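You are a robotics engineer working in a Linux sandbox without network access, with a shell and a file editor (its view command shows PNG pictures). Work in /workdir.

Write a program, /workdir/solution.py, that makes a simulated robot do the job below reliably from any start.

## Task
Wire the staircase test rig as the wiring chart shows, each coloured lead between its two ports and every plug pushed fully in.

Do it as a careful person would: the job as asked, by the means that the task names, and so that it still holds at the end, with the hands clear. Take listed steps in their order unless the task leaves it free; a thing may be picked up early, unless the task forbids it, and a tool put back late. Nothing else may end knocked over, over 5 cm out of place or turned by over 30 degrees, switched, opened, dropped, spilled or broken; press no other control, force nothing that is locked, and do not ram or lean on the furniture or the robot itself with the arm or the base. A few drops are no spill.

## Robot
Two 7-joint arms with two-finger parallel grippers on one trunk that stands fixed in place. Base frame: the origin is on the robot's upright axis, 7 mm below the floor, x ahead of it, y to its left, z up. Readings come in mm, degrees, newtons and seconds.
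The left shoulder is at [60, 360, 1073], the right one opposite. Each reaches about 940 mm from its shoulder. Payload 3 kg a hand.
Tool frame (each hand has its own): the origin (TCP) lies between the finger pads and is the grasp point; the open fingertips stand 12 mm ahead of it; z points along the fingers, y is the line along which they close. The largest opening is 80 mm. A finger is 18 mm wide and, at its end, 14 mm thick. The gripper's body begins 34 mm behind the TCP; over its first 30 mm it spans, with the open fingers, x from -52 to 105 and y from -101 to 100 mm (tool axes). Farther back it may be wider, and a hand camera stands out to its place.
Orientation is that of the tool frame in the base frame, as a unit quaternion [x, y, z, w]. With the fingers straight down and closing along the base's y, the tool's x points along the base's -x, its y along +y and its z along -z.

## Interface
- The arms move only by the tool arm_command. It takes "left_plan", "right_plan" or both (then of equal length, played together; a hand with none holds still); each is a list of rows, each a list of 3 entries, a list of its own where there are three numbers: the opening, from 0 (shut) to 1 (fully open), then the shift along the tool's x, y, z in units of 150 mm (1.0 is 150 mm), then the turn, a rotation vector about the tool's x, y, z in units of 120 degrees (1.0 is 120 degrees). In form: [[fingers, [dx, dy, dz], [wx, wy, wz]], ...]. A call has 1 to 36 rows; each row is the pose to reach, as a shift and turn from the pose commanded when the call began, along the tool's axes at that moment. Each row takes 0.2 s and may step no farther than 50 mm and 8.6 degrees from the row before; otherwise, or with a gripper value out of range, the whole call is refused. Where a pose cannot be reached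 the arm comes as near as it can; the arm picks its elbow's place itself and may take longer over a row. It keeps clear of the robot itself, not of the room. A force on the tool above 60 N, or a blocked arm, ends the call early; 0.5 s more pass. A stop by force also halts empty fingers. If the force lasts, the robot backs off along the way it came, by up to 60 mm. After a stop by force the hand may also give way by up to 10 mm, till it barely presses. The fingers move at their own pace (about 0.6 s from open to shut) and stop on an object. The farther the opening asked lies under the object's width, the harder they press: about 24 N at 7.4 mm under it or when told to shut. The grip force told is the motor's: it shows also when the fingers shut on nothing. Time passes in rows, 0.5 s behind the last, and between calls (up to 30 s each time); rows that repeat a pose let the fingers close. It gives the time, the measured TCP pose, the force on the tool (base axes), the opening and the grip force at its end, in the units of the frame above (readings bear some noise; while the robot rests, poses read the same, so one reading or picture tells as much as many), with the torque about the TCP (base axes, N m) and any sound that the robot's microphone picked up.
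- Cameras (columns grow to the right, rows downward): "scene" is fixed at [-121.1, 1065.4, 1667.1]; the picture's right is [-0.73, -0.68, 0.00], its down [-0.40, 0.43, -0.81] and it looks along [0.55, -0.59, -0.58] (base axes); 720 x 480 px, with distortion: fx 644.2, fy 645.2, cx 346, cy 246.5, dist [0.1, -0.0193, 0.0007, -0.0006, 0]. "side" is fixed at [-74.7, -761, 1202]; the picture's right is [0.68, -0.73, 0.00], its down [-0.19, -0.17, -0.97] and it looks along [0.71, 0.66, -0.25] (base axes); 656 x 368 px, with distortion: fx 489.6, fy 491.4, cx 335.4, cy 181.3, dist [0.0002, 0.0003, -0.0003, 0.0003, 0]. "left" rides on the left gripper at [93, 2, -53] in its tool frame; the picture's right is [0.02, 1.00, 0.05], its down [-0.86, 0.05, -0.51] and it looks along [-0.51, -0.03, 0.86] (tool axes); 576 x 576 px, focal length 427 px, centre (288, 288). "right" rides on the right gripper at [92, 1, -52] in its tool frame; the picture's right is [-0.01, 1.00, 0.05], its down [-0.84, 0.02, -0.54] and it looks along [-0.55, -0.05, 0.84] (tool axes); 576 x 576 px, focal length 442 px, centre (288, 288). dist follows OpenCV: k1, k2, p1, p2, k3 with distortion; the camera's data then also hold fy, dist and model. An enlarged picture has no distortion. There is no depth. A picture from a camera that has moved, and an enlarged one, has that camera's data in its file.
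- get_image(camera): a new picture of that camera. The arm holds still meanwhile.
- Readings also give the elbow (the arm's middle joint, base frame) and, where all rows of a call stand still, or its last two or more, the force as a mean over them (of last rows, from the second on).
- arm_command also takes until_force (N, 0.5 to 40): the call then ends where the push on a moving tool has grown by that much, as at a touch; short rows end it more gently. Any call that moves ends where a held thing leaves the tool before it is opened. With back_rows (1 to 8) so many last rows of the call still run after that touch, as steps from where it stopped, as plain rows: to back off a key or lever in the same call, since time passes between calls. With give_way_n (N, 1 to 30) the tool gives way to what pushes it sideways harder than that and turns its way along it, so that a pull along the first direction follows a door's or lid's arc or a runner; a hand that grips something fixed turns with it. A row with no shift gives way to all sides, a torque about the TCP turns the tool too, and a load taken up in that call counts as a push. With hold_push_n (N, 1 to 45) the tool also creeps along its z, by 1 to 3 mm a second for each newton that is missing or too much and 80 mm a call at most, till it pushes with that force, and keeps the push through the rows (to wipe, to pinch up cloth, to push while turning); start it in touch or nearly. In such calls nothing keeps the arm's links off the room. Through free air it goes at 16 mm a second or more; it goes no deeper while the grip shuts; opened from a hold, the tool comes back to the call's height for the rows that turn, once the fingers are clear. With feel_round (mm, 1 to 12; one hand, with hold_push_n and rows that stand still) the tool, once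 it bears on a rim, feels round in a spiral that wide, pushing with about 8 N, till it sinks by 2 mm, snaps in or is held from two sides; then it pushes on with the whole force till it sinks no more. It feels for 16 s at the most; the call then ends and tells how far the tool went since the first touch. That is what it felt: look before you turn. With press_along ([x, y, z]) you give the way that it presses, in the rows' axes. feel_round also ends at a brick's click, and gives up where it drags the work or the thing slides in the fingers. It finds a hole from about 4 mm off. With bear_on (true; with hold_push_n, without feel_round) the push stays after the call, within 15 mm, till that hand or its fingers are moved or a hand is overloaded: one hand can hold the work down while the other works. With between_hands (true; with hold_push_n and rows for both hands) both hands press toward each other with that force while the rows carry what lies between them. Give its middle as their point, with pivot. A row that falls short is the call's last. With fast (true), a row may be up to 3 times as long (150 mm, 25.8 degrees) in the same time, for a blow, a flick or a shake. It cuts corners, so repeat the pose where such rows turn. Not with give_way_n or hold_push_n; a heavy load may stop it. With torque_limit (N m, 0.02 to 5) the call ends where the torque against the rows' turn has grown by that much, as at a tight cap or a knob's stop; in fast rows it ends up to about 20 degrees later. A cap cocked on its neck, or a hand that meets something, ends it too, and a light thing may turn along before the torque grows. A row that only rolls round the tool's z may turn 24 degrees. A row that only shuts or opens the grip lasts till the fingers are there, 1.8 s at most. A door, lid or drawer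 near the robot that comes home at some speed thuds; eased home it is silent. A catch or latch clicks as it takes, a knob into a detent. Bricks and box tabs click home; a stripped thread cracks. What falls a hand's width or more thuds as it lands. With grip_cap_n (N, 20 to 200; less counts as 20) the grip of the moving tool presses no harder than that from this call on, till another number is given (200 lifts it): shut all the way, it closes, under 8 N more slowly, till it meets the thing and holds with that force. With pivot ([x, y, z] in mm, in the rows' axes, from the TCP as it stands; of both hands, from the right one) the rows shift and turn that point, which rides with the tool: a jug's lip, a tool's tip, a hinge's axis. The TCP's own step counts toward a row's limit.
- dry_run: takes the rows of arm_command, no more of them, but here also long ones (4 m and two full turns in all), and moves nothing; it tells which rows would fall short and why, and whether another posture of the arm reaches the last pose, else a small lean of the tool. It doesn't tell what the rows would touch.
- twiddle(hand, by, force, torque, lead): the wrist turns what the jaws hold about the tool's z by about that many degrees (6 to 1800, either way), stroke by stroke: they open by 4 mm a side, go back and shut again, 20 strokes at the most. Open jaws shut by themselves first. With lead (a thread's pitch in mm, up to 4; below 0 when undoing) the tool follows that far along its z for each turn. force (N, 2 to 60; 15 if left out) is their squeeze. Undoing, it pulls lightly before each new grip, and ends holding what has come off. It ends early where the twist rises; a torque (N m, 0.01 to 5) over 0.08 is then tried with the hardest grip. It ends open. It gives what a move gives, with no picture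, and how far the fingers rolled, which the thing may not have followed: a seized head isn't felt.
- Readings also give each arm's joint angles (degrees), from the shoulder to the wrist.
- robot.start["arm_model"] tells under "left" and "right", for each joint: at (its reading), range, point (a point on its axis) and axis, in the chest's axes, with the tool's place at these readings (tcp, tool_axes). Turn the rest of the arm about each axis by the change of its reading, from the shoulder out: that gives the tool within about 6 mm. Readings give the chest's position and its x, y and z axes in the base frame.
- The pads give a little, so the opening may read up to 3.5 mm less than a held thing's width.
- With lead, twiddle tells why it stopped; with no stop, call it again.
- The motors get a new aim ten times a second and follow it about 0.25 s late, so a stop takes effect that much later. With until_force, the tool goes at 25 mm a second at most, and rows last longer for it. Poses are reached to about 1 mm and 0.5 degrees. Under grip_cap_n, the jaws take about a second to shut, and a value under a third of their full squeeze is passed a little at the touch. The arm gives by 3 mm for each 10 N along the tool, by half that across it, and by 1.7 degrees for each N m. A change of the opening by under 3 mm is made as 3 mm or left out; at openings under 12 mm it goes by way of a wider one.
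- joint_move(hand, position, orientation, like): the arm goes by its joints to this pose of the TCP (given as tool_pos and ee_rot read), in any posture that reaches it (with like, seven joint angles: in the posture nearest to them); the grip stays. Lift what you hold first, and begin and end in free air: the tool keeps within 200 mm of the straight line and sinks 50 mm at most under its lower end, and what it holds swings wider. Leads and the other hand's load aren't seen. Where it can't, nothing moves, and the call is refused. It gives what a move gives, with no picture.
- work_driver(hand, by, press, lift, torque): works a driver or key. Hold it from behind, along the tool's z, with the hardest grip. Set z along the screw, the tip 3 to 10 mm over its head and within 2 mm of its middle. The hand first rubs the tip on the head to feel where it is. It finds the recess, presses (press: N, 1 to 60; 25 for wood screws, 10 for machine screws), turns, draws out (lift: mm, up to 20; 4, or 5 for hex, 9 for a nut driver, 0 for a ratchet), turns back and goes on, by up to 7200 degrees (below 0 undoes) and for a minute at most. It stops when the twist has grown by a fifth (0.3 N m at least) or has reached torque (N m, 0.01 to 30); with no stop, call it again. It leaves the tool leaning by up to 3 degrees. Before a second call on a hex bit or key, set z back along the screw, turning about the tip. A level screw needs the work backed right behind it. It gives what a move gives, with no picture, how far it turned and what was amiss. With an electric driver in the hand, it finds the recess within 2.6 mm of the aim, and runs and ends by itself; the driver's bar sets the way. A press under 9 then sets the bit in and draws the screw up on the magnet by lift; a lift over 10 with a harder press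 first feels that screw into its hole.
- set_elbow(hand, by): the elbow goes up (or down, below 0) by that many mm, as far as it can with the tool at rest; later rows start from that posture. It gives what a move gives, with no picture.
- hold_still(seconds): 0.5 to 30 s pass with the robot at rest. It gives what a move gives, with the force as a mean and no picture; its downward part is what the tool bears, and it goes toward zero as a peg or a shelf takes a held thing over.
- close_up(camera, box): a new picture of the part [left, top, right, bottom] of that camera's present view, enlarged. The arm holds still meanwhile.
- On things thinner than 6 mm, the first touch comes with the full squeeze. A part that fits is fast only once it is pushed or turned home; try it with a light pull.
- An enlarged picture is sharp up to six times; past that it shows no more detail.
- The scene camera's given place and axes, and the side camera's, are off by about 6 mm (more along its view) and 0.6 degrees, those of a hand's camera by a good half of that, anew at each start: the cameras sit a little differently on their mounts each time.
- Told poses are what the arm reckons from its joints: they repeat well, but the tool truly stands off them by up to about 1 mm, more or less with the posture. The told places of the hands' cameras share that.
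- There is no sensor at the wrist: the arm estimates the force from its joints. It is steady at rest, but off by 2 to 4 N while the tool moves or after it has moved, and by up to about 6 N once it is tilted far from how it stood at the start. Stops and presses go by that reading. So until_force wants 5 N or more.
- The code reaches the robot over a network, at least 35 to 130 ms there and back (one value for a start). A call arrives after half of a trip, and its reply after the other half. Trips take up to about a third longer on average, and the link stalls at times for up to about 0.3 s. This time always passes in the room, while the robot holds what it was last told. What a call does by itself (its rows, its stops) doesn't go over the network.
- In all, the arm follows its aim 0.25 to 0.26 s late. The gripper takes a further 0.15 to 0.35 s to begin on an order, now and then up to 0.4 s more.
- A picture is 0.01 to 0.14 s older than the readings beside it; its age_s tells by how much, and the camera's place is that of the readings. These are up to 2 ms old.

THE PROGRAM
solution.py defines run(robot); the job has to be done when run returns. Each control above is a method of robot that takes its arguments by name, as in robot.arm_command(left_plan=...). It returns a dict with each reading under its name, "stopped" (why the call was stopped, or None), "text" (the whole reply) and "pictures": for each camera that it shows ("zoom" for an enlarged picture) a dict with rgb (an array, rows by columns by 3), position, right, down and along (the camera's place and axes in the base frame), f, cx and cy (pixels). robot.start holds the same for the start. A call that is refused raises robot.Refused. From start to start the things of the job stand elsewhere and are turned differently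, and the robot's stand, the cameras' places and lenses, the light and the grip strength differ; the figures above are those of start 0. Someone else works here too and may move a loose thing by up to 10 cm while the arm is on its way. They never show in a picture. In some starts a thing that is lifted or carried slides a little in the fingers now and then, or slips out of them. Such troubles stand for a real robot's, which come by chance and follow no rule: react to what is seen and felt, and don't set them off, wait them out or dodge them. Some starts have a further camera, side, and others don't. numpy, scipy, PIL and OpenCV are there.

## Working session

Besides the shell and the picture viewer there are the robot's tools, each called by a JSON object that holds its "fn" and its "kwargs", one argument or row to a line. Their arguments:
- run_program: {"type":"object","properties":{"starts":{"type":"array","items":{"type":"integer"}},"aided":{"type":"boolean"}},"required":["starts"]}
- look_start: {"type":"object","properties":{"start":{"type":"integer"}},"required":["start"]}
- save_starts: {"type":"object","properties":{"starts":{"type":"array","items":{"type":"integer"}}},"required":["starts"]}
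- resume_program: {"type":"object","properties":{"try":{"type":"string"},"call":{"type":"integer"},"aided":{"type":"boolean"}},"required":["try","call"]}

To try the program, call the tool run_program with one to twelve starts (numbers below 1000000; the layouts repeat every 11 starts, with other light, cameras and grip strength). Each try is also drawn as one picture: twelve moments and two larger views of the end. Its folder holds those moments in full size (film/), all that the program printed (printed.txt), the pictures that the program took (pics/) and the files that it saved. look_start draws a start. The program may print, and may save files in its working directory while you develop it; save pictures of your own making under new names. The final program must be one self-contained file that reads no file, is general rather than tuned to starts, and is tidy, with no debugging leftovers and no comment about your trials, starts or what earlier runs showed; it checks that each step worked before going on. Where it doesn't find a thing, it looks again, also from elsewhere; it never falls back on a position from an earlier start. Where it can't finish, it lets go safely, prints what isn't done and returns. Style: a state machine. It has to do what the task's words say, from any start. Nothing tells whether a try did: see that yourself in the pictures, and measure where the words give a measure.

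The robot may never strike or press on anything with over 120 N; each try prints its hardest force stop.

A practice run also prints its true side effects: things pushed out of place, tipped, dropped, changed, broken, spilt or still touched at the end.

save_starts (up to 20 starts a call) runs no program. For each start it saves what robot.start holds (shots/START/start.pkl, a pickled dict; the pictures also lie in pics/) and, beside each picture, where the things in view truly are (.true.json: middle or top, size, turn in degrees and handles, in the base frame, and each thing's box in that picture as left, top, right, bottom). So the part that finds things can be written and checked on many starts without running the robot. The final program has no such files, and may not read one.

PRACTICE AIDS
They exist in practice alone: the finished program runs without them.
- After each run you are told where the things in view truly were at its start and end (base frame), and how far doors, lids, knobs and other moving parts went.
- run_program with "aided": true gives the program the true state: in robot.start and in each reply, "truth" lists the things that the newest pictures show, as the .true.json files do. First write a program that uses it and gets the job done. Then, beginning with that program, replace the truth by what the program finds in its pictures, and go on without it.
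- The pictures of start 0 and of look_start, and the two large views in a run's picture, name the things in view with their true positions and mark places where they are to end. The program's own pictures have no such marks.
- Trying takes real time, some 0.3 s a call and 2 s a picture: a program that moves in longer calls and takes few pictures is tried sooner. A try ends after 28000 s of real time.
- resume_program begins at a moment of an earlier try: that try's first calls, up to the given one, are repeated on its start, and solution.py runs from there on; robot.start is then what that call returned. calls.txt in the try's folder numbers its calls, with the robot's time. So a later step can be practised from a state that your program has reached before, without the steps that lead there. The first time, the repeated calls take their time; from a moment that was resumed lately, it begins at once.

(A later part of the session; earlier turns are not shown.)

```bash
cd /workdir && cat src/50_machine.py
```

```text
OPENING_HEIGHT, SAFE_HEIGHT, FREE_HEIGHT = 58.0, 130.0, 240.0
HOVER_DEPTH, HOVER_RISES = -45.0, (25.0, 10.0)
ARM_STIFFNESS = 4.0
FIRM_PUSH, HARDEST_PUSH = 38.0, 53.0
SEATED_GAP = 1.3
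SEARCH_OFFSETS = np.array([(0, 0), (2, 0), (-2, 0), (0, 1.7), (0, -1.7), (3, 1.5), (-3, 1.5), (3, -1.5), (-3, -1.5)])
MOST_TROUBLES, MOST_TRIES = 25, 24

# Views for the left arm, mirrored for the right: the camera's place in the rig's frame, and what it aims at.
CALIBRATION_VIEWS = (((-300, 60, 200), 20, 0), ((-170, 280, 130), 110, 0), ((-100, 110, 170), 110, 5),
                     ((-170, -70, 130), 70, 0), ((-185, 10, 55), 10, 22), ((-185, 130, 55), 130, 22))
BENCH_VIEWS = {"front": ((-220, 90, 360), (-80, 90)), "side": ((-170, 400, 420), (20, 400)),
               "back": ((-100, 380, 400), (210, 380)), "end": ((-170, 620, 420), (40, 620))}


class WiringMachine:
    """The job as a state machine: each state is a method that returns the next one."""

    def __init__(self, robot):
        self.robot = robot
        readings = dict(robot.start)
        self.arms = {name: Arm(robot, name, readings) for name in SIDE}
        self.arm = self.arms["left"]
        self.rig = self.wiring = self.map = self.planner = None
        self.seated = set()
        self.due_views, self.spare_views = [], []
        self.job = self.hold = self.port = self.sight_offset = None
        self.troubles = self.attempts = 0
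        self.was_sent_on = False
        self.tries = [0] * len(COLOURS)

    def run(self):
        state = self.locate_rig
        while state:
            try:
                state = state()
            except (Trouble, self.robot.Refused) as trouble:
                print(f"{state.__name__}: {trouble}")
                state = self.after_trouble(state)

    def after_trouble(self, state):
        self.troubles += 1
        if state == self.finish:
            return self.report
        if self.troubles > (MOST_TROUBLES if self.wiring else 2):
            return self.finish
        return self.recover if self.wiring else self.locate_rig

    # What the states share.

    @property
    def other_arm(self):
        return self.arms[OTHER[self.arm.name]]

    def colour_of(self, port):
        return next(colour for colour, ports in self.wiring.items() if port in ports)

    def open_ports(self, colour):
        return [port for port in self.wiring[colour] if port not in self.seated]

    def anchor(self, colour):
        """This lead's seated plug, or None."""
        return next((self.rig.seat(port) for port in self.wiring[colour] if port in self.seated), None)

    def port_for(self, colour, plug):
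        return min(self.open_ports(colour), key=lambda port: np.linalg.norm(self.rig.ports[port] - plug.origin))

    def travel(self, arm, goal):
        """Moves an empty hand above the work, and keeps it in front of the chart."""
        ends, between = [arm.pose, goal], []
        if self.rig:
            ends = [pose.at_height(max(pose.origin[2], self.rig.bench + SAFE_HEIGHT)) for pose in ends]
            if np.linalg.norm(goal.origin - arm.pose.origin) > 60:
                between = [pose.shifted(-max(self.rig.to_local(pose.origin)[0], 0) * self.rig.inward) for pose in ends]
        arm.move(ends[0], *between, ends[1], goal)
        if np.linalg.norm(arm.pose.origin - goal.origin) > 60:
            raise Trouble(f"the {arm.name} hand did not get where it was sent")

    def park(self, arm):
        place = Pose([450, arm.side * 470, 1050], 0.0)
        if not arm.is_at(place):
            self.travel(arm, place)

    def work_with(self, arm):
        self.arm = arm
        self.park(self.other_arm)

    def look_from(self, arm, eye, target):
        self.work_with(arm)
        arm.asked_opening = FULL_OPENING
        self.travel(arm, arm.viewpoint(eye, target))
        return arm.look()

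    def creep(self, *goals, force=8.0):
        """Moves slowly where nothing should be in the way."""
        if self.arm.move(*goals, step=10.0, until_force=force):
            raise Trouble("the hand met something, or lost what it held")

    def rise(self, height):
        """Lifts the empty hand, and gives way to a cord that clings to it till that slides off."""
        arm = self.arm
        for _ in range(10):
            goal = arm.pose.at_height(self.rig.bench + height)
            if goal.origin[2] < arm.pose.origin[2] + 5 or not arm.move(goal, step=10.0, until_force=12.0):
                return
            slack = arm.pose.shifted(30.0 * heading(yaw_of(arm.force)))
            if np.hypot(*arm.force[:2]) > 6 and self.planner.fits(arm, slack):
                arm.move(slack, step=5.0)

    def withdraw(self, height=SAFE_HEIGHT):
        self.rise(OPENING_HEIGHT)
        self.arm.set_fingers(FULL_OPENING)
        self.rise(height)

    def let_go(self, play, height=SAFE_HEIGHT):
        """Lowers what the hand holds till it rests, opens the fingers by `play` and lifts the hand clear."""
        arm = self.arm
        if arm.asked_opening == 0:
            if arm.opening > EMPTY_GRIP:
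                lowest = arm.rig.bench + touch_height(arm.pose.tilt)
                arm.move(arm.pose.at_height(lowest), step=4.0, until_force=6.0)
            arm.set_fingers(max(arm.opening + play, 15.0))
        self.withdraw(height)

    def stand_back(self):
        if self.planner:
            self.let_go(9.0, FREE_HEIGHT)
        self.park(self.other_arm)
        self.park(self.arm)

    def at_port(self, depth, aside=0.0, above=0.0):
        """The tool pose that has the held plug's pin that deep in its port."""
        rig = self.arm.rig
        return self.hold.pose_for(rig.seat(self.port).to_base([depth - PIN * rig.scale, aside, above]), rig.yaw)

    def depth(self):
        return (self.arm.pose.origin - self.at_port(0.0).origin) @ self.rig.inward

    def watch_port(self):
        """An enlarged picture of the port, from the side, by the other hand."""
        watcher = self.other_arm
        seat = watcher.rig.seat(self.port)
        target = seat.to_base([-50, 0, 5])
        place = watcher.viewpoint(seat.to_base([-120, watcher.side * 350, 90]), target, 15)
        if not watcher.is_at(place):
            watcher.asked_opening = FULL_OPENING
            self.travel(watcher, place)
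        return watcher.look_closer(target, 75.0)

    def gap_at(self, picture, port, turn_axis):
        """How far the plug in a port stands off the rig's face; None if no plug shows there."""
        seat = self.arm.rig.seat(port)
        disc = picture.covering(seat.to_base(box((-1, 2), (-9, 9), (-9, 9))))
        plug, share, _ = fit_plug(picture, likeness_to(picture, self.colour_of(port), seat), disc,
                                  Frame(seat.to_base([-6, 0, 0]), seat.axes), self.rig.scale, turn_axis,
                                  [(8, 2, 1.0, 0, 1, [0]), (1.2, 1.0, 0.2, 0, 1, [0, -15, 30])])
        return -seat.to_local(plug.origin)[0] if share > 0.3 else None

    def survey_anew(self, due=("front", "side")):
        self.due_views = [(self.arm, name) for name in due]
        self.spare_views = [view for view in itertools.product((self.arm, self.other_arm), BENCH_VIEWS)
                            if view not in self.due_views]
        return self.survey

    # Getting to know the place.

    def locate_rig(self):
        for x, (name, y) in itertools.product((740, 640), (("left", -20), ("right", -200), ("left", 200))):
            arm, target = self.arms[name], np.array([x, y, BENCH_GUESS + PORT_HEIGHT])
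            self.rig = find_rig(self.look_from(arm, target + [-340, arm.side * 40, 230], target), target)
            if self.rig:
                return self.calibrate
        raise Trouble("the rig is not to be seen")

    def calibrate(self):
        """Each arm views the ports from several sides, which gives their places and its camera's true seat."""
        for arm in (self.arm, self.other_arm):
            self.work_with(arm)
            rig, mirror, sightings = self.rig, np.array([1, arm.side, 1]), []
            for eye, aim, below in CALIBRATION_VIEWS:
                arm.move(arm.viewpoint(rig.to_base(eye * mirror), rig.to_base([0, aim, 0] * mirror), below))
                picture = arm.look()
                sightings.append((picture.data, *sight_ports(picture, rig)))
                if len(sightings[0][1]) < 5:
                    raise Trouble("too few ports show")
                rig, arm.mount, error = adjust(rig, sightings)
                if error > 1.0:
                    raise Trouble("the views of the ports don't agree")
            self.rig = arm.rig = rig
        return self.read_chart

    def read_chart(self):
        """Two views of the chart that agree give the wiring, and where the chart stands."""
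        views = []
        for back, y in itertools.product((-260, -340), (130, -50, 40)):
            eye = self.rig.spot(back, self.arm.side * y, 340)
            picture = self.look_from(self.arm, eye, self.rig.spot(330, 0, 200))
            reading = read_wiring(picture, self.rig)
            if not reading:
                continue
            for earlier, (wiring, ends) in views:
                if wiring == reading[0]:
                    self.wiring = wiring
                    self.map = BenchMap(self.rig, [triangulate((earlier, picture), pair) for pair in zip(ends, reading[1])])
                    self.planner = Planner(self.map, list(self.arms.values()))
                    self.due_views = list(itertools.product((self.arm, self.other_arm), ("back", "front", "side")))
                    return self.survey
            views.append((picture, reading))
        raise Trouble("the chart can't be read")

    # Finding the next thing to do.

    def survey(self):
        if len(self.seated) == len(PORT_Y):
            return self.inspect
        while self.due_views:
            arm, name = self.due_views.pop(0)
            (x, y, height), (aim_x, aim_y) = BENCH_VIEWS[name]
            picture = self.look_from(arm, self.rig.spot(x, arm.side * y, height), self.rig.spot(aim_x, arm.side * aim_y))
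            self.enter(picture)
        return self.choose

    def enter(self, picture):
        self.map.update(picture, self.arm.fingers(3.0), self.seated)
        for colour, plugs in self.map.plugs.items():
            del plugs[len(self.open_ports(colour)):]

    def jobs_for(self, colour):
        """The best job first. A plug is taken as it lies, if it and its mate lie well; else the lead is first moved."""
        planner, anchor = self.planner, self.anchor(colour)
        plugs = sorted(self.map.plugs[colour], key=lambda plug: self.rig.distance(plug.origin))
        if not plugs:
            return
        self.port = port = self.port_for(colour, plugs[0])
        takes = (planner.take(colour, plug, port) for plug in plugs)
        shifts = (planner.shift(colour, plug, port, anchor) for plug in plugs)
        nudges = (planner.nudge(colour, plug) for plug in plugs[::-1])
        pulls = (planner.haul(colour, plug, anchor) if anchor else planner.tow(colour, port) for plug in plugs[:1])
        if anchor:
            remedies = takes, shifts, pulls, nudges
        elif self.is_handy(colour) or self.tries[colour] % 6 >= 4:
            remedies = takes, nudges, shifts, pulls
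        else:
            remedies = pulls, takes, shifts, nudges
        yield from filter(None, itertools.chain(*remedies))

    def is_handy(self, colour):
        return all(self.planner.has_room(plug, self.planner.arms) for plug in self.map.plugs[colour])

    def turn_of(self, colour):
        """Begun leads come first, unless they drag another one along. Then, side by side, those on top and handy."""
        plugs = self.map.plugs[colour]
        x, y, _ = np.transpose([self.rig.to_local(plug.origin) for plug in plugs])
        begun = bool(self.anchor(colour) or self.tries[colour])
        loose = [other for other in self.wiring if other != colour and not self.anchor(other)]
        end_covered, middle_covered = self.map.lies_under(colour, loose)
        return (self.tries[colour] // 8, begun and end_covered, not begun, min(y, key=abs) < 0, middle_covered,
                not self.is_handy(colour), min(x))

    def choose(self):
        lost = any(len(self.open_ports(colour)) == 1 and not plugs for colour, plugs in self.map.plugs.items())
        found = [colour for colour, plugs in self.map.plugs.items() if plugs and self.tries[colour] < MOST_TRIES]
        for colour in [] if lost and self.spare_views else sorted(found, key=self.turn_of):
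            self.job = next(self.jobs_for(colour), None)
            if self.job:
                return self.approach
        if not self.spare_views:
            self.planner.failed_grips.clear()
            raise Trouble("no loose plug is in view and within reach")
        self.due_views.append(self.spare_views.pop(0))
        return self.survey

    # Taking hold.

    def approach(self):
        """Goes above the grip, and plans anew by what shows from there. It won't be sent elsewhere twice running."""
        planned = self.job
        self.work_with(planned.arm)
        self.arm.asked_opening = FULL_OPENING
        self.planner.failed_grips.append(planned.pose)
        self.travel(self.arm, planned.pose.at_height(self.rig.bench + SAFE_HEIGHT))
        self.planner.failed_grips.pop()
        self.enter(self.arm.look())
        jobs = self.jobs_for(planned.colour)
        self.job = next((job for job in itertools.islice(jobs, None if self.was_sent_on else 1)
                         if job.arm is self.arm and apart(job.pose.origin, planned.pose.origin) < 50), None)
        if self.was_sent_on and not self.job:
            self.planner.failed_grips.append(planned.pose)
        self.was_sent_on = not self.job
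        self.tries[planned.colour] += 1
        return self.touch_down if self.job else self.survey_anew(())

    def touch_down(self):
        arm, job = self.arm, self.job
        self.planner.failed_grips.append(job.pose)
        arm.asked_opening = job.opening
        arm.move(job.pose.at_height(arm.pose.origin[2]), step=10.0)
        above = job.pose.at_height(self.rig.bench + ROCKER_HEIGHT)
        if not arm.can_follow(above, job.pose):
            raise Trouble("the grip is out of reach")
        self.creep(above, job.pose.shifted(6.0 * UP))
        arm.move(job.pose.shifted(-3.0 * UP), step=1.5, until_force=6.0)
        if arm.pose.origin[2] > job.pose.origin[2] + (5.0 if job.plug else 3.0):
            raise Trouble("a finger came down on something")
        return self.grip if job.width else self.nudge

    def nudge(self):
        pressing = self.arm.pose.shifted(-1.2 * UP)
        self.creep(pressing, pressing.shifted(self.job.route[-1].origin - self.job.pose.origin), force=25.0)
        self.arm.move(self.arm.pose.shifted(5.0 * UP))
        self.withdraw()
        return self.survey_anew(("side",))

    def grip(self):
        arm, job = self.arm, self.job
        arm.move(arm.pose.shifted(0.5 * UP))
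        least = 0.8 * job.width if job.plug else EMPTY_GRIP
        if not least < arm.set_fingers(0.0) / self.rig.scale < job.width + 4.5:
            raise Trouble(f"the fingers closed to {arm.opening} mm")
        self.planner.failed_grips.pop()
        if job.route:
            return self.drag
        self.hold = Hold.after_grip(arm.pose, job.plug)
        self.map.plugs[job.colour].remove(job.plug)
        return self.carry

    def drag(self):
        self.creep(*self.job.route, force=10.0)
        self.let_go(20.0)
        return self.survey_anew()

    # Carrying.

    def carry_to(self, goal):
        route = self.planner.carry_route(self.arm, self.hold, goal)
        if not route:
            raise Trouble("there is no clear way for the plug")
        self.creep(*route, force=10.0)
        if self.arm.opening < 1.5 * HALF_BODY:
            raise Trouble("the plug has slipped from the fingers")

    def carry(self):
        self.carry_to(self.at_port(HOVER_DEPTH))
        self.attempts = 0
        return self.aim

    def set_down(self):
        """Lays down a plug that sits badly in the fingers, for a new grip."""
        arm, colour = self.arm, self.colour_of(self.port)
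        for _, laid in self.planner.places_for(colour, self.hold.plug_at(arm.pose), self.port, self.anchor(colour)):
            pose = self.hold.pose_for(laid.origin, arm.unwound(laid.origin, laid.bearing))
            pose = Pose(pose.origin, pose.yaw, np.clip(pose.tilt, -10, 25))
            if self.planner.fits(arm, pose):
                self.carry_to(pose)
                break
        self.let_go(12.0)
        return self.survey_anew()

    # Plugging in.

    def aim(self):
        """The other hand's camera finds how the plug sits in the fingers, and where the port is."""
        arm, rig = self.arm, self.arm.rig
        self.attempts += 1
        if self.attempts > 4:
            return self.set_down
        views = []
        for rise in HOVER_RISES:
            self.creep(self.at_port(HOVER_DEPTH, above=rise))
            picture, expected = self.watch_port(), self.hold.plug_at(arm.pose)
            views += [picture, expected]
        watched = self.other_arm.rig
        discs = find_discs(picture, watched, watched.ports[self.port], (22, 16), 4.0, 0.6, upper_part=True)
        disc = discs[0] if len(discs) else picture.project(watched.ports[self.port])
        self.sight_offset = disc - picture.project(rig.ports[self.port])
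        picture.centre += self.sight_offset
        views[0].centre += self.sight_offset
        roll = 45 * (arm.opening > 2.2 * HALF_BODY * rig.scale)
        near_finger = picture.covering(*arm.fingers(1.0)[arm.side > 0::2])
        plug, share, _ = fit_plug(picture, moving_likeness(self.colour_of(self.port), *views), near_finger,
                                  expected, rig.scale, rig.leftward,
                                  [(15, 9, 1.0, 45, 3, [roll]), (1.5, 1.5, 0.25, 4, 1, [roll])], trust=0.002)
        if share < 0.35:
            return self.set_down
        hold, self.hold = self.hold, Hold(arm.pose, plug)
        ahead, _, above = rig.axes.T @ (rig.ports[self.port] - self.at_port(PIN).origin)
        if not (8 < self.hold.tilt < 31 and 15 < ahead < 33 and above < -2 and arm.reaches(self.at_port(PIN - 8))):
            return self.set_down
        return self.aim if abs(self.hold.tilt - hold.tilt) > 6 else self.insert

    def insert(self):
        """Feels the pin into the port with a light push, beginning where this arm last found one."""
        arm = self.arm
        arm.heard_snap = False
        for offset in arm.port_offset + SEARCH_OFFSETS:
            before = self.at_port(-4.0, *offset)
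            self.creep(before)
            arm.move(before.shifted(self.rig.inward))
            arm.move(self.at_port(9.0, *offset), step=1.0, until_force=10.0)
            if self.depth() > 2.2:
                self.attempts, arm.port_offset = 0, offset * [1, 0]
                return self.push
        return self.aim

    def push(self):
        """Pushes firmly, and harder while no snap is heard. Each step is what the arm gives under the missing force."""
        arm, inward = self.arm, self.arm.rig.inward
        self.seated.add(self.port)
        for _ in range(10):
            missing = (FIRM_PUSH if arm.heard_snap else HARDEST_PUSH) + arm.force @ inward
            if missing < 4.0 or self.depth() > PIN + 3.0:
                break
            if arm.move(arm.pose.shifted(missing / ARM_STIFFNESS * inward), step=1.5):
                break
        for _ in range(2):
            if arm.force @ inward < -6.0:
                arm.move(arm.pose.shifted(arm.force @ inward / ARM_STIFFNESS * inward), step=3.0)
        arm.set_fingers(22.0)
        self.withdraw()
        return self.check_seat

    def check_seat(self):
        """A plug that was not heard to snap home is looked at from the side, and pushed again."""
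        if not self.arm.heard_snap and self.sight_offset is not None:
            picture = self.watch_port()
            picture.centre += self.sight_offset
            gap = self.gap_at(picture, self.port, self.rig.leftward)
            if gap is None:
                self.seated.discard(self.port)
                raise Trouble("the plug is not in its port")
            if self.attempts < (3 if gap > SEATED_GAP else 1):
                return self.take_by_boot(gap)
        self.tries[self.colour_of(self.port)] = 0
        return self.survey_anew()

    def take_by_boot(self, gap):
        """Grips a plug that stands out of its port just behind its body, so as to push on that."""
        arm, rig = self.arm, self.arm.rig
        self.attempts += 1
        plug = Frame(rig.seat(self.port).to_base([-gap, 0, 0]), rig.axes)
        pose = Pose(plug.to_base([-BODY * rig.scale - 14.0, 0, 6.0]), rig.yaw, 10.0)
        self.hold, arm.heard_snap = Hold(pose, plug), False
        arm.asked_opening = 22.0
        self.travel(arm, pose.at_height(rig.bench + SAFE_HEIGHT))
        self.creep(pose)
        arm.set_fingers(0.0)
        return self.push

    # The end.

    def inspect(self):
        """Looks down on all the plugs once more."""
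        for arm in (self.arm, self.other_arm):
            picture = self.look_from(arm, arm.rig.spot(-80, arm.side * 108, 235), arm.rig.spot(-20, arm.side * 108))
            for port in np.flatnonzero(arm.side * PORT_Y > 0).tolist():
                gap = self.gap_at(picture, port, UP)
                if gap is None:
                    self.seated.discard(port)
                    raise Trouble("a plug has left its port")
                if gap > 1.5 * SEATED_GAP and self.attempts < 4:
                    self.port, self.sight_offset = port, None
                    return self.take_by_boot(gap)
        return self.finish

    def recover(self):
        self.stand_back()
        return self.survey_anew()

    def finish(self):
        self.stand_back()
        return self.report

    def report(self):
        undone = [COLOURS[colour] for colour in range(len(COLOURS)) if not self.wiring or self.open_ports(colour)]
        print(f"Not done: these leads are not fully plugged in: {', '.join(undone)}." if undone else "All leads are in.")


def run(robot):
    WiringMachine(robot).run()
```

```bash
cd /workdir && cat src/20_rig.py src/25_chart.py src/30_see.py
```

```text
class Rig(Frame):
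    """The test rig's port face."""

    def __init__(self, origin, yaw, scale):
        super().__init__(origin, Frame.pointing(origin, yaw).axes)
        self.yaw, self.scale = yaw, scale
        self.inward, self.leftward = self.axes[:, 0], self.axes[:, 1]
        self.ports = self.origin + np.outer(PORT_Y * scale, self.leftward)
        self.bench = self.origin[2] - PORT_HEIGHT * scale
        self.depth, self.half_length = RIG_DEPTH * scale, RIG_HALF_LENGTH * scale

    def spot(self, x, y, height=0.0):
        """A point by its place in the rig's frame and its height over the bench."""
        return self.to_base([x, y, self.bench + height - self.origin[2]])

    def solid(self, margin):
        ends = (-self.half_length - margin, self.half_length + margin)
        case = box((-margin, self.depth + margin), ends, (0, RIG_HEIGHT * self.scale + margin))
        controls = box((20, self.depth - 20), (-self.half_length + 30, self.half_length - 40), [ROCKER_HEIGHT])
        return np.array([self.spot(*corner) for corner in np.vstack([case, controls])])

    def distance(self, points):
        """How far points lie outside the rig's outline, seen from above; below 0 inside."""
        local = self.to_local(points)
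        x, y = np.abs(local[..., 0] - self.depth / 2) - self.depth / 2, np.abs(local[..., 1]) - self.half_length
        return np.hypot(np.maximum(x, 0), np.maximum(y, 0)) + np.minimum(np.maximum(x, y), 0)

    def faces(self, points):
        """Whether points lie before the ports, where the cords of seated plugs hang."""
        local = self.to_local(points)
        return (local[..., 0] < 0) & (np.abs(local[..., 1]) < self.half_length + 20)

    def seat(self, port):
        """The frame of a plug that is fully in that port."""
        return Frame(self.ports[port], self.axes)


def peak_offset(before, at, after):
    return 0.5 * (before - after) / min(before - 2 * at + after, -1e-9)


def find_discs(picture, rig, middle, half_size, per_mm, least, upper_part=False):
    """Pixels of the dark port discs that show on a patch of the rig's face, the best first."""
    across, down = (np.arange(-half, half, 1 / per_mm) for half in half_size)
    grid = middle + across[None, :, None] * rig.leftward - down[:, None, None] * UP
    grey = picture.grey()
    face = picture.resample(grey, grid, float(np.median(grey)))
    reach = int(1.4 * DISC_RADIUS * per_mm)
    radius = np.hypot(*np.mgrid[-reach:reach + 1, -reach:reach + 1]) / (per_mm * rig.scale)
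    pattern = (radius > DISC_RADIUS) + 0.7 * ((radius > RING_RADII[0]) & (radius < RING_RADII[1]))
    pattern = cv2.GaussianBlur(pattern.astype(np.float32), (0, 0), 0.4 * per_mm)
    if upper_part:
        pattern = pattern[:reach + int(1.5 * per_mm)]
    match = cv2.matchTemplate(face, pattern, cv2.TM_CCOEFF_NORMED)
    depth = cv2.matchTemplate(face, pattern, cv2.TM_CCOEFF) / (pattern.var() * pattern.size)
    match[depth < 10] = 0
    peaks = (match == ndimage.maximum_filter(match, 2 * reach)) & (match > least)
    found = []
    for row, col in sorted(np.argwhere(peaks[1:-1, 1:-1]) + 1, key=lambda at: -match[tuple(at)])[:40]:
        y = across[col + reach] + peak_offset(*match[row, col - 1:col + 2]) / per_mm
        z = down[row + reach] + peak_offset(*match[row - 1:row + 2, col]) / per_mm
        found.append(picture.project(middle + y * rig.leftward - z * UP))
    return np.reshape(found, (-1, 2))


def find_rig(picture, target):
    """The rig, roughly, from the spacing of its ports in a picture aimed at `target`; or None."""
    facing = Rig(target, yaw_of(target - picture.origin), 1.0)
    spots = picture.on_plane(find_discs(picture, facing, target, (330, 130), 1.5, 0.6), target)
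    best, best_score = None, 6.0
    for a, b in itertools.permutations(spots, 2):
        length, yaw = np.linalg.norm(a - b), yaw_of(a - b) - 90.0
        if length < 180 or abs(wrap(yaw)) > 50:
            continue
        for i, j in itertools.combinations(range(len(PORT_Y)), 2):
            scale = length / (PORT_Y[i] - PORT_Y[j])
            if 0.8 < scale < 1.25:
                ports = a + np.outer(PORT_Y - PORT_Y[i], (a - b) * scale / length)
                miss = np.linalg.norm(ports[:, None] - spots, axis=2).min(axis=1)
                score = np.clip(1 - (miss / 4.0) ** 2, 0, 1).sum()
                if score > best_score:
                    best, best_score = Rig((ports[0] + ports[-1]) / 2, wrap(yaw), scale), score
    return best


def sight_ports(picture, rig):
    """The ports that show in a picture: their numbers and pixels."""
    pixels = find_discs(picture, rig, rig.origin, (240, 40), 3.0, 0.8)
    if not len(pixels):
        return np.zeros(0, int), pixels
    offsets = picture.on_plane(pixels, rig.origin, rig.inward)[:, None] - rig.ports
    numbers = np.linalg.norm(offsets, axis=2).argmin(axis=1)
    offsets = offsets[np.arange(len(pixels)), numbers]
    rim = picture.f * 1.5 * DISC_RADIUS / picture.to_local(rig.ports[numbers])[:, 2:]
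    good = np.linalg.norm(offsets - np.median(offsets, axis=0), axis=1) < 9
    good &= np.all((pixels > rim) & (pixels < picture.rgb.shape[0] - rim), axis=1)
    return numbers[good], pixels[good]


def adjust(rig, sightings):
    """Fits the rig and the camera's seat on its mount to all sightings. Also gives the error left (mm)."""
    def errors(values):
        ports = Rig(values[:3], *values[3:5]).ports
        parts = []
        for data, numbers, pixels in sightings:
            picture = Picture(data, values[5:])
            mm_per_pixel = picture.to_local(ports[numbers])[:, 2:] / picture.f
            parts.append(((picture.project(ports[numbers]) - pixels) * mm_per_pixel).ravel())
        return np.concatenate(parts)

    def weighted(values):
        return np.r_[errors(values) / 0.5, (values[4] - 1) / 0.03, values[5:8] / 4.0, values[8:] / 0.4]

    fit = optimize.least_squares(weighted, np.r_[rig.origin, rig.yaw, rig.scale, np.zeros(6)],
                                 loss="soft_l1", f_scale=2.0, x_scale="jac").x
    return Rig(fit[:3], *fit[3:5]), fit[5:], float(np.sqrt(np.mean(errors(fit) ** 2)))


CHART_INKS = np.array([[0.63, 0.4, 0.28], [0.25, 0.25, 0.27], [1.1, 0.95, 0.22], [1.0, 0.25, 0.22], [0.25, 0.45, 1.0]])


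def read_wiring(picture, rig):
    """Each colour's two ports, from the chart's row of ten coloured dots, and the pixels of its ends; or None."""
    ratio = cv2.GaussianBlur(picture.rgb.astype(np.float32), (0, 0), 0.8) / (cv2.medianBlur(picture.rgb, 31) + 1.0)
    ink = np.clip(1 - ratio.min(axis=2), 0, 1).astype(np.float32)
    roundish = cv2.GaussianBlur(cv2.erode(ink, disc_kernel(1)), (0, 0), 2.0)
    rows, cols = np.nonzero((roundish == ndimage.maximum_filter(roundish, 11)) & (roundish > 0.25))
    dots = np.column_stack([cols, rows])
    unlike = np.linalg.norm(ratio[rows, cols, None] - CHART_INKS, axis=2)
    rightward = picture.project(rig.ports[-1]) - picture.project(rig.ports[0])

    even = (PORT_Y[0] - PORT_Y) / np.ptp(PORT_Y)
    slants = np.linspace(-0.3, 0.4, 15)[:, None]
    spacings = even * (1 + slants) / (1 + slants * even)
    best, least = None, 0.012
    for first, last in itertools.permutations(dots, 2):
        span = last - first
        length = np.linalg.norm(span)
        if length < 150 or span @ rightward < 0.85 * length * np.linalg.norm(rightward):
            continue
        in_line = np.flatnonzero(np.abs((dots - first) @ [span[1], -span[0]]) < 3.0 * length)
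        if len(in_line) < len(PORT_Y):
            continue
        gaps = np.abs(spacings[..., None] - (dots[in_line] - first) @ span / length ** 2)
        misses = gaps.min(axis=2).max(axis=1)
        row = unlike[in_line[gaps[misses.argmin()].argmin(axis=1)]]
        wiring = {colour: np.flatnonzero(row.argmin(axis=1) == colour).tolist() for colour in range(len(COLOURS))}
        if misses.min() < least and row.min(axis=1).max() < 0.35 and all(len(two) == 2 for two in wiring.values()):
            best, least = (wiring, (first, last)), misses.min()
    return best


def triangulate(pictures, pixels):
    """The point nearest to the lines of sight through a pixel of each picture."""
    rays = [picture.rays(pixel) for picture, pixel in zip(pictures, pixels)]
    across = [np.eye(3) - np.outer(ray, ray) / (ray @ ray) for ray in rays]
    return np.linalg.solve(sum(across), sum(part @ picture.origin for part, picture in zip(across, pictures)))


def relative_to_bench(picture, likely_bench):
    """The picture's colours as multiples of the bench top's colour around each pixel."""
    rgb = cv2.GaussianBlur(picture.rgb.astype(np.float32), (0, 0), 0.7) + 2.0
    small = cv2.resize(rgb, None, fx=0.25, fy=0.25, interpolation=cv2.INTER_AREA)
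    typical = np.median(rgb[likely_bench] if likely_bench.any() else rgb.reshape(-1, 3), axis=0)
    bench = np.broadcast_to(typical, small.shape)
    for _ in range(3):
        change = np.log(small / bench)
        alike = ((np.ptp(change, axis=2) < 0.1) & (np.abs(change.mean(axis=2)) < 0.25)).astype(np.float32)
        weight = cv2.GaussianBlur(alike, (0, 0), 8)[..., None]
        bench = (cv2.GaussianBlur(small * alike[..., None], (0, 0), 8) + 1e-3 * typical) / (weight + 1e-3)
    return rgb / cv2.resize(bench, rgb.shape[1::-1])


def label_colours(ratio):
    """For each pixel the lead colour that it shows, or FREE."""
    r, g, b = np.moveaxis(ratio, -1, 0)
    hue = np.clip((g - b) / np.maximum(r - b, 0.05), -0.1, 1.5)
    reddish = (hue <= 0.62) & ((r - g) / r > 0.17) & ((r - b) / r > 0.17) & (g < 0.9)
    vivid = reddish & ((r - g) / r + 0.5 * (r - 1 - hue) > 0.38)
    vivid_around, reddish_around = (cv2.GaussianBlur(mask.astype(np.float32), (0, 0), 4) for mask in (vivid, reddish))
    on_red_lead = vivid_around > 0.25 * reddish_around
    labels = np.full(r.shape, FREE, np.uint8)
    labels[((b - r) / b > 0.62) | (((b - r) / b > 0.42) & (b > 0.95))] = BLUE
    labels[(hue > 0.62) & ((r - b) / r > 0.42) & (r > 0.6)] = YELLOW
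    labels[vivid & on_red_lead] = RED
    labels[~grown(labels != FREE, 2) & reddish & ~on_red_lead] = BROWN
    labels[~grown(labels != FREE, 2) & (np.maximum(r, g) < np.where(b > 1.15 * r, 0.64, 0.56))] = BLACK
    return labels


def plug_solids(scale, roll):
    """Points on a plug's rounded body, rolled about its axis, and on its boot."""
    ball = np.array([heading(yaw, pitch) for yaw in range(0, 360, 18) for pitch in range(-90, 91, 18)])
    core = HALF_BODY - BODY_ROUNDING
    corners = box((BODY_ROUNDING - BODY, -BODY_ROUNDING), (-core, core), (-core, core))
    body = (corners[:, None] + BODY_ROUNDING * ball).reshape(-1, 3)
    ring = np.array([heading(90, pitch) for pitch in range(0, 360, 15)])
    boot = np.vstack([ring * BOOT_RADII[0] - [BODY, 0, 0], ring * BOOT_RADII[1] - [BODY + BOOT, 0, 0]])
    return Rotation.from_euler("x", roll, degrees=True).apply(body) * scale, boot * scale


def plug_outline(picture, plug, solids):
    """Pixels along a plug's outline, a millimetre apart, and the outward step of a millimetre at each."""
    per_mm = picture.f / picture.to_local(plug.origin)[2]
    hulls = [cv2.convexHull(picture.project(plug.to_base(solid)).astype(np.float32))[:, 0] for solid in solids]
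    cord = picture.project(plug.to_base([solids[1][:, 0].min(), 0, 0]))
    pixels, normals = [], []
    for hull, other in zip(hulls, hulls[::-1]):
        edges = np.roll(hull, -1, axis=0) - hull
        lengths = np.linalg.norm(edges, axis=1) + 1e-9
        starts = np.r_[0, np.cumsum(lengths)]
        along = np.arange(0, starts[-1], per_mm)
        edge = np.searchsorted(starts, along, "right") - 1
        direction = edges[edge] / lengths[edge, None]
        points = hull[edge] + direction * (along - starts[edge])[:, None]
        keep = np.array([cv2.pointPolygonTest(other, tuple(point), True) < -0.5 * per_mm for point in points.tolist()])
        keep &= np.linalg.norm(points - cord, axis=1) > 0.9 * BOOT_RADII[1] * per_mm
        pixels.append(points[keep])
        normals.append(direction[keep][:, ::-1] * [per_mm, -per_mm])
    return np.vstack(pixels), np.vstack(normals)


def fit_plug(picture, likeness, hidden, plug, scale, turn_axis, stages, trust=0.0):
    """Shifts and turns a plug in the plane across `turn_axis` till `likeness` falls most across its outline.

    Each stage gives the reach of the shifts along and across the plug and their step, then the reach
    and the step of the turns, then the rolls to try. `trust` is the price of each millimetre or degree.
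    Also gives the share of the visible outline that is borne out, and that outline's length.
    """
    def values(image, pixels):
        return cv2.remap(image, pixels.astype(np.float32), None, cv2.INTER_LINEAR)

    def span(reach, step):
        return np.arange(-reach, reach + step / 2, step)

    visible = (~hidden).astype(np.float32)
    share = length = 0.0
    for along, across, step, turn_reach, turn_step, rolls in stages:
        middle = plug.to_base([-BODY / 2, 0, 0])
        per_mm = picture.f / picture.to_local(middle)[2]
        band = max(1.0, step)
        soft = cv2.GaussianBlur(likeness.astype(np.float32), (0, 0), 0.6 * band * per_mm)
        directions = [plug.axes[:, 0], np.cross(turn_axis, plug.axes[:, 0])]
        shifts = box(span(along, step), span(across, step)) @ directions
        moves = (picture.project(middle + shifts) - picture.project(middle))[:, None]
        options = []
        for solids, angle in itertools.product([plug_solids(scale, roll) for roll in rolls], span(turn_reach, turn_step)):
            axes = Rotation.from_rotvec(angle * turn_axis, degrees=True).as_matrix() @ plug.axes
            turned = Frame(middle + axes[:, 0] * BODY / 2, axes)
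            pixels, normals = plug_outline(picture, turned, solids)
            seen = values(visible, pixels + moves)
            inside, outside = (values(soft, pixels + moves + way * normals) for way in (-band, band))
            support, flaws = (seen * (inside - outside)).sum(axis=1), (seen * (1 - inside) ** 2).sum(axis=1)
            score = (support - flaws) / (seen.sum(axis=1) + 10.0) - trust * (np.linalg.norm(shifts, axis=1) + abs(angle))
            k = score.argmax()
            options.append((score[k], support[k], seen[k].sum(), Frame(turned.origin + shifts[k], axes)))
        _, support, length, plug = max(options, key=lambda option: option[0])
        share = support / max(length, 1.0)
    return plug, share, length


# Which way each lead's colour differs from the bench's, in log red/green, green/blue and brightness.
LEAD_TINTS = np.array([[0.8, 0.6, 0], [-0.1, -0.2, -0.97], [0.1, 1.0, 0], [1.0, -0.05, 0], [-0.65, -0.76, 0]])


def likeness_to(picture, colour, plug):
    """From 0 to 1: how much each pixel looks like the plug of that colour that is about there."""
    r, g, b = np.moveaxis(np.log(cv2.GaussianBlur(picture.rgb.astype(np.float32), (0, 0), 0.7) + 6.0), -1, 0)
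    looks = np.dstack([r - g, g - b, np.max([r, g, b], axis=0) * (colour == BLACK)])
    looks -= np.median(looks[picture.covering(plug.to_base(box((-90, 0), (-40, 40), (-40, 10))))], axis=0)
    along = looks @ LEAD_TINTS[colour]
    strength = along - 0.8 * np.linalg.norm(looks - along[..., None] * LEAD_TINTS[colour], axis=2)
    level = np.percentile(strength[picture.covering(plug.to_base(box((-45, 5), (-7, 7), (-7, 7))))], 88)
    return np.clip((strength / max(level, 0.25) - 0.2) / 0.5, 0, 1)


def moving_likeness(colour, first, plug_then, picture, plug):
    """The likeness to a held plug, without what stayed behind when it was moved since the first picture."""
    pixels = np.moveaxis(np.indices(picture.rgb.shape[:2])[::-1], 0, -1)
    places_then = picture.on_plane(pixels, plug.origin, plug.axes[:, 1]) + plug_then.origin - plug.origin
    before = first.resample(likeness_to(first, colour, plug_then).astype(np.float32), places_then)
    return np.minimum(likeness_to(picture, colour, plug), cv2.dilate(before, disc_kernel(2)))


def find_lying_plugs(picture, labels, colour, rig):
    """What looks like plugs of one colour lying on the bench, the clearest first."""
    mask = labels == colour
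    hidden = (labels == UNSEEN) | grown((labels < FREE) & (labels != BLACK) & ~mask, 1)
    level = (rig.bench + HALF_BODY * rig.scale) * UP
    rows, cols = np.nonzero(mask)
    places = picture.on_plane(np.column_stack([cols, rows]), level)
    thickness = distance_to(~mask)[rows, cols] * picture.to_local(places)[:, 2] / picture.f
    found = []
    for _ in range(8):
        if not len(thickness) or thickness.max() < 0.7 * HALF_BODY:
            break
        place = places[thickness.argmax()]
        start = Frame.pointing(place + [BODY / 2, 0, 0], 0.0)
        plug, share, length = fit_plug(picture, mask, hidden, start, rig.scale, UP,
                                       [(14, 14, 2.0, 175, 10, [0]), (3, 3, 0.5, 10, 2, [0, 45])])
        thickness[np.linalg.norm(places - place, axis=1) < 8] = 0
        middle = plug.to_base([-BODY / 2, 0, 0])
        known = any(np.linalg.norm(other.to_local(middle) + [BODY / 2, 0, 0]) < 10 for other, _ in found)
        if share > 0.5 and length > 50 and not known:
            found.append((plug, share))
            local = plug.to_local(places)
            thickness[(np.abs(local[:, 0] + BODY / 2) < BODY / 2 + 4) & (np.abs(local[:, 1]) < HALF_BODY + 2)] = 0
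    return [plug for plug, _ in sorted(found, key=lambda item: -item[1])]


class BenchMap:
    """What lies where on the bench, and how high it stands, in cells of 1 mm along the rig's axes."""

    CORNER = np.array([-260.0, -820.0])
    SHAPE = (600, 1640)
    FOOTPRINT = np.vstack([box(np.arange(-BODY, 0, 0.5), np.arange(-6, 6.1, 0.5), [0]),
                           box(np.arange(-BODY - BOOT, PIN, 0.5), np.arange(-1.5, 1.6, 0.5), [0])])

    def __init__(self, rig, chart_row):
        self.rig, self.chart_row = rig, chart_row
        self.cells = np.full(self.SHAPE, UNSEEN, np.uint8)
        self.plugs = {colour: [] for colour in range(len(COLOURS))}
        self.x, self.y = np.indices(self.SHAPE) + self.CORNER[:, None, None]
        self.grid = self.x[..., None] * rig.inward + self.y[..., None] * rig.leftward + rig.spot(0, 0, CORD_RADIUS)
        self.tops, self.room = self.heights([]), self.room_for(None)

    def index(self, points):
        at = np.rint(self.rig.to_local(points)[..., :2] - self.CORNER).astype(int)
        at = np.minimum(np.maximum(at, 0), np.array(self.SHAPE) - 1)
        return at[..., 0], at[..., 1]

    def heights(self, taken_ports):
        """The height of what stands on each cell or within 6 mm of it; leads don't count."""
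        rig, x, y = self.rig, np.abs(self.x - self.rig.depth / 2), np.abs(self.y)
        tops = np.full(self.SHAPE, -100.0, np.float32)
        tops[(self.cells == BLOCKED) & (self.x > -100) & (rig.distance(self.grid) > 30)] = 400.0
        left, right = self.chart_row
        on_chart = Frame.pointing((left + right) / 2, yaw_of(left - right) - 90).to_local(self.grid)
        tops[(on_chart[..., 0] > -CHART_FRONT) & (np.abs(on_chart[..., 1]) < apart(left, right) / 2 + CHART_SIDE)] = 400.0
        tops[(x < 14) & (y < rig.half_length + 24)] = BRACKET_HEIGHT
        tops[(x < rig.depth / 2) & (y < rig.half_length)] = RIG_HEIGHT * rig.scale
        tops[(x < rig.depth / 2 - 8) & (y < rig.half_length - 18)] = ROCKER_HEIGHT * rig.scale
        for port in taken_ports:
            beside = np.abs(self.y - PORT_Y[port] * rig.scale)
            tops[(beside < HALF_BODY) & (self.x <= 0) & (self.x > -BODY - BOOT)] = PORT_HEIGHT + HALF_BODY
        return cv2.dilate(tops, disc_kernel(6))

    def room_for(self, colour, leads_only=False):
        """How far each cell lies from all but that lead; specks don't count."""
        taken = self.cells < FREE if leads_only else self.cells != FREE
        if colour is not None:
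            taken &= ~grown(self.cells == colour, 3)
        _, patches, sizes, _ = cv2.connectedComponentsWithStats(taken.astype(np.uint8))
        return distance_to(taken & (sizes[patches, cv2.CC_STAT_AREA] > 8))

    def clears(self, points):
        return bool(np.all(points[..., 2] - self.rig.bench > self.tops[self.index(points)] + 4.0))

    def block_beyond_edge(self):
        """The bench's front edge runs along the rig; it is where the rows of cells cease to be mostly free."""
        front = self.cells[self.x[:, 0] < -140]
        beyond = np.flatnonzero((front == FREE).sum(axis=1) < 0.4 * (front != UNSEEN).sum(axis=1))
        self.cells[:beyond.max(initial=-1) + 1] = BLOCKED

    def update(self, picture, fingers, taken_ports):
        """Enters what the picture shows."""
        rig = self.rig
        around_plug = box((-BODY - BOOT - 3, 0), (-10, 10), (-10, 10))
        hidden = picture.covering(rig.solid(4.0), *fingers,
                                  *(rig.seat(port).to_base(around_plug) for port in taken_ports))
        ratio = relative_to_bench(picture, ~hidden & picture.covering(
            np.array([rig.spot(x, y) for x, y in box((-180, 200), (-560, 560))])))
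        labels = label_colours(ratio)
        change = np.log(ratio)
        strange = (np.ptp(change, axis=2) > 0.16) | (change.mean(axis=2) > 0.2) | (change.mean(axis=2) < -0.42)
        labels[(labels == FREE) & strange] = BLOCKED
        labels[hidden] = UNSEEN

        pixels = np.clip(picture.project(self.grid), -1e4, 1e4).astype(np.float32)
        offset = self.grid - picture.origin
        pixels[np.hypot(offset[..., 0], offset[..., 1]) > -2.2 * offset[..., 2]] = -1e4
        pixels[[0, -1]] = pixels[:, [0, -1]] = -1e4
        cells = cv2.remap(labels, pixels, None, cv2.INTER_NEAREST, borderValue=UNSEEN)
        seen = cells != UNSEEN
        bulky = (distance_to(distance_to(cells == FREE) > 22) < 25) & (cells != FREE) & seen
        _, patches, sizes, _ = cv2.connectedComponentsWithStats(bulky.astype(np.uint8))
        bulky &= sizes[patches, cv2.CC_STAT_AREA] > 900

        rows, cols = np.nonzero(labels < FREE)
        at = self.index(picture.on_plane(np.column_stack([cols, rows]), rig.spot(0, 0, CORD_RADIUS)))
        no_lead = bulky[at] | ~seen[at]
        labels[rows[no_lead], cols[no_lead]] = BLOCKED
        shown = {colour: find_lying_plugs(picture, labels, colour, rig) for colour in self.plugs}

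        # A plug is entered with its true outline, not with the wider one that a slanted view gives it.
        for colour, plugs in shown.items():
            for plug in plugs:
                own = picture.covering(plug.to_base(box((-BODY, 1), (-8, 8), (-7, 7))))
                labels[own & ((labels == colour) | (labels == BLACK))] = FREE
        cells = cv2.remap(labels, pixels, None, cv2.INTER_NEAREST, borderValue=UNSEEN)
        cells[cells == BLOCKED] = FREE
        cells[bulky] = BLOCKED
        self.cells[seen] = cells[seen]
        self.block_beyond_edge()
        well_seen = distance_to(~seen) > 12
        for colour, plugs in shown.items():
            plugs = [plug for plug in plugs if len(self.trace(colour, plug, 60.0)) > 3
                     or any(apart(plug.origin, known.origin) < 15 for known in self.plugs[colour])]
            earlier = [plug for plug in self.plugs[colour]
                       if not well_seen[self.index(plug.to_base(box((-BODY - BOOT, 0), [0], [0])))].all()
                       and all(np.linalg.norm(plug.origin - new.origin) > 10 for new in plugs)]
            self.plugs[colour] = (plugs + earlier)[:2]
            for plug in plugs:
                at = self.index(plug.to_base(self.FOOTPRINT * rig.scale))
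                self.cells[at] = np.where(self.cells[at] < FREE, self.cells[at], colour)
        self.tops, self.room = self.heights(taken_ports), self.room_for(None)

    def trace(self, colour, plug, longest):
        """Points along the cord, 4 mm apart, from a plug's boot on for as far as the cord shows."""
        own = cv2.GaussianBlur((self.cells == colour).astype(np.float32), (0, 0), 1.3)
        covered = grown((self.cells < FREE) & (self.cells != colour), 2) | (self.cells > FREE)
        worth = np.maximum(np.minimum(own, 0.8) - 0.3, np.where(covered, -0.05, -0.6))
        turns = np.array([0, -5, 5, -12, 12, -22, 22.0])
        paths = plug.to_base([[[-(BODY + BOOT) * self.rig.scale, 0, 0]]])
        yaws, scores = np.array([yaw_of(-plug.axes[:, 0])]), np.zeros(1)
        best, best_score = paths[0], 0.0
        for _ in range(int(longest / 4)):
            parent = np.repeat(np.arange(len(paths)), len(turns))
            turn = np.tile(turns, len(paths))
            yaws = yaws[parent] + turn
            ends = paths[parent, -1] + 4.0 * np.column_stack(
                [np.cos(np.radians(yaws)), np.sin(np.radians(yaws)), np.zeros(len(yaws))])
            gain = worth[self.index(ends)]
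            visited = np.linalg.norm(paths[parent] - ends[:, None], axis=2).min(axis=1) < 3.0
            scores = scores[parent] + np.where(visited, np.minimum(gain, 0), gain) - (turn / 40) ** 2
            order = np.argsort(-scores)
            _, first = np.unique(np.rint(np.c_[ends[order, :2], yaws[order] / 8]), axis=0, return_index=True)
            keep = order[np.sort(first)[:50]]
            paths = np.concatenate([paths[parent[keep]], ends[keep, None]], axis=1)
            yaws, scores = yaws[keep], scores[keep]
            if scores[0] > best_score:
                best, best_score = paths[0], scores[0]
        return best

    def lies_under(self, colour, others):
        """Whether one of the other leads crosses above this one: near its loose plugs, and farther along."""
        gap = ~grown(self.cells == colour, 1) & grown(np.isin(self.cells, others), 1)
        near = far = 0
        for plug in self.plugs[colour]:
            line = np.vstack([plug.to_base(box(range(0, -40, -4), [0], [0])), self.trace(colour, plug, CORD_LENGTH / 2)])
            covered = gap[self.index(np.linspace(line[:-1], line[1:], 4, endpoint=False))].sum(axis=0)
            near, far = near + covered[:22].sum(), far + covered[22:].sum()
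        return near > 1, far > 1
```

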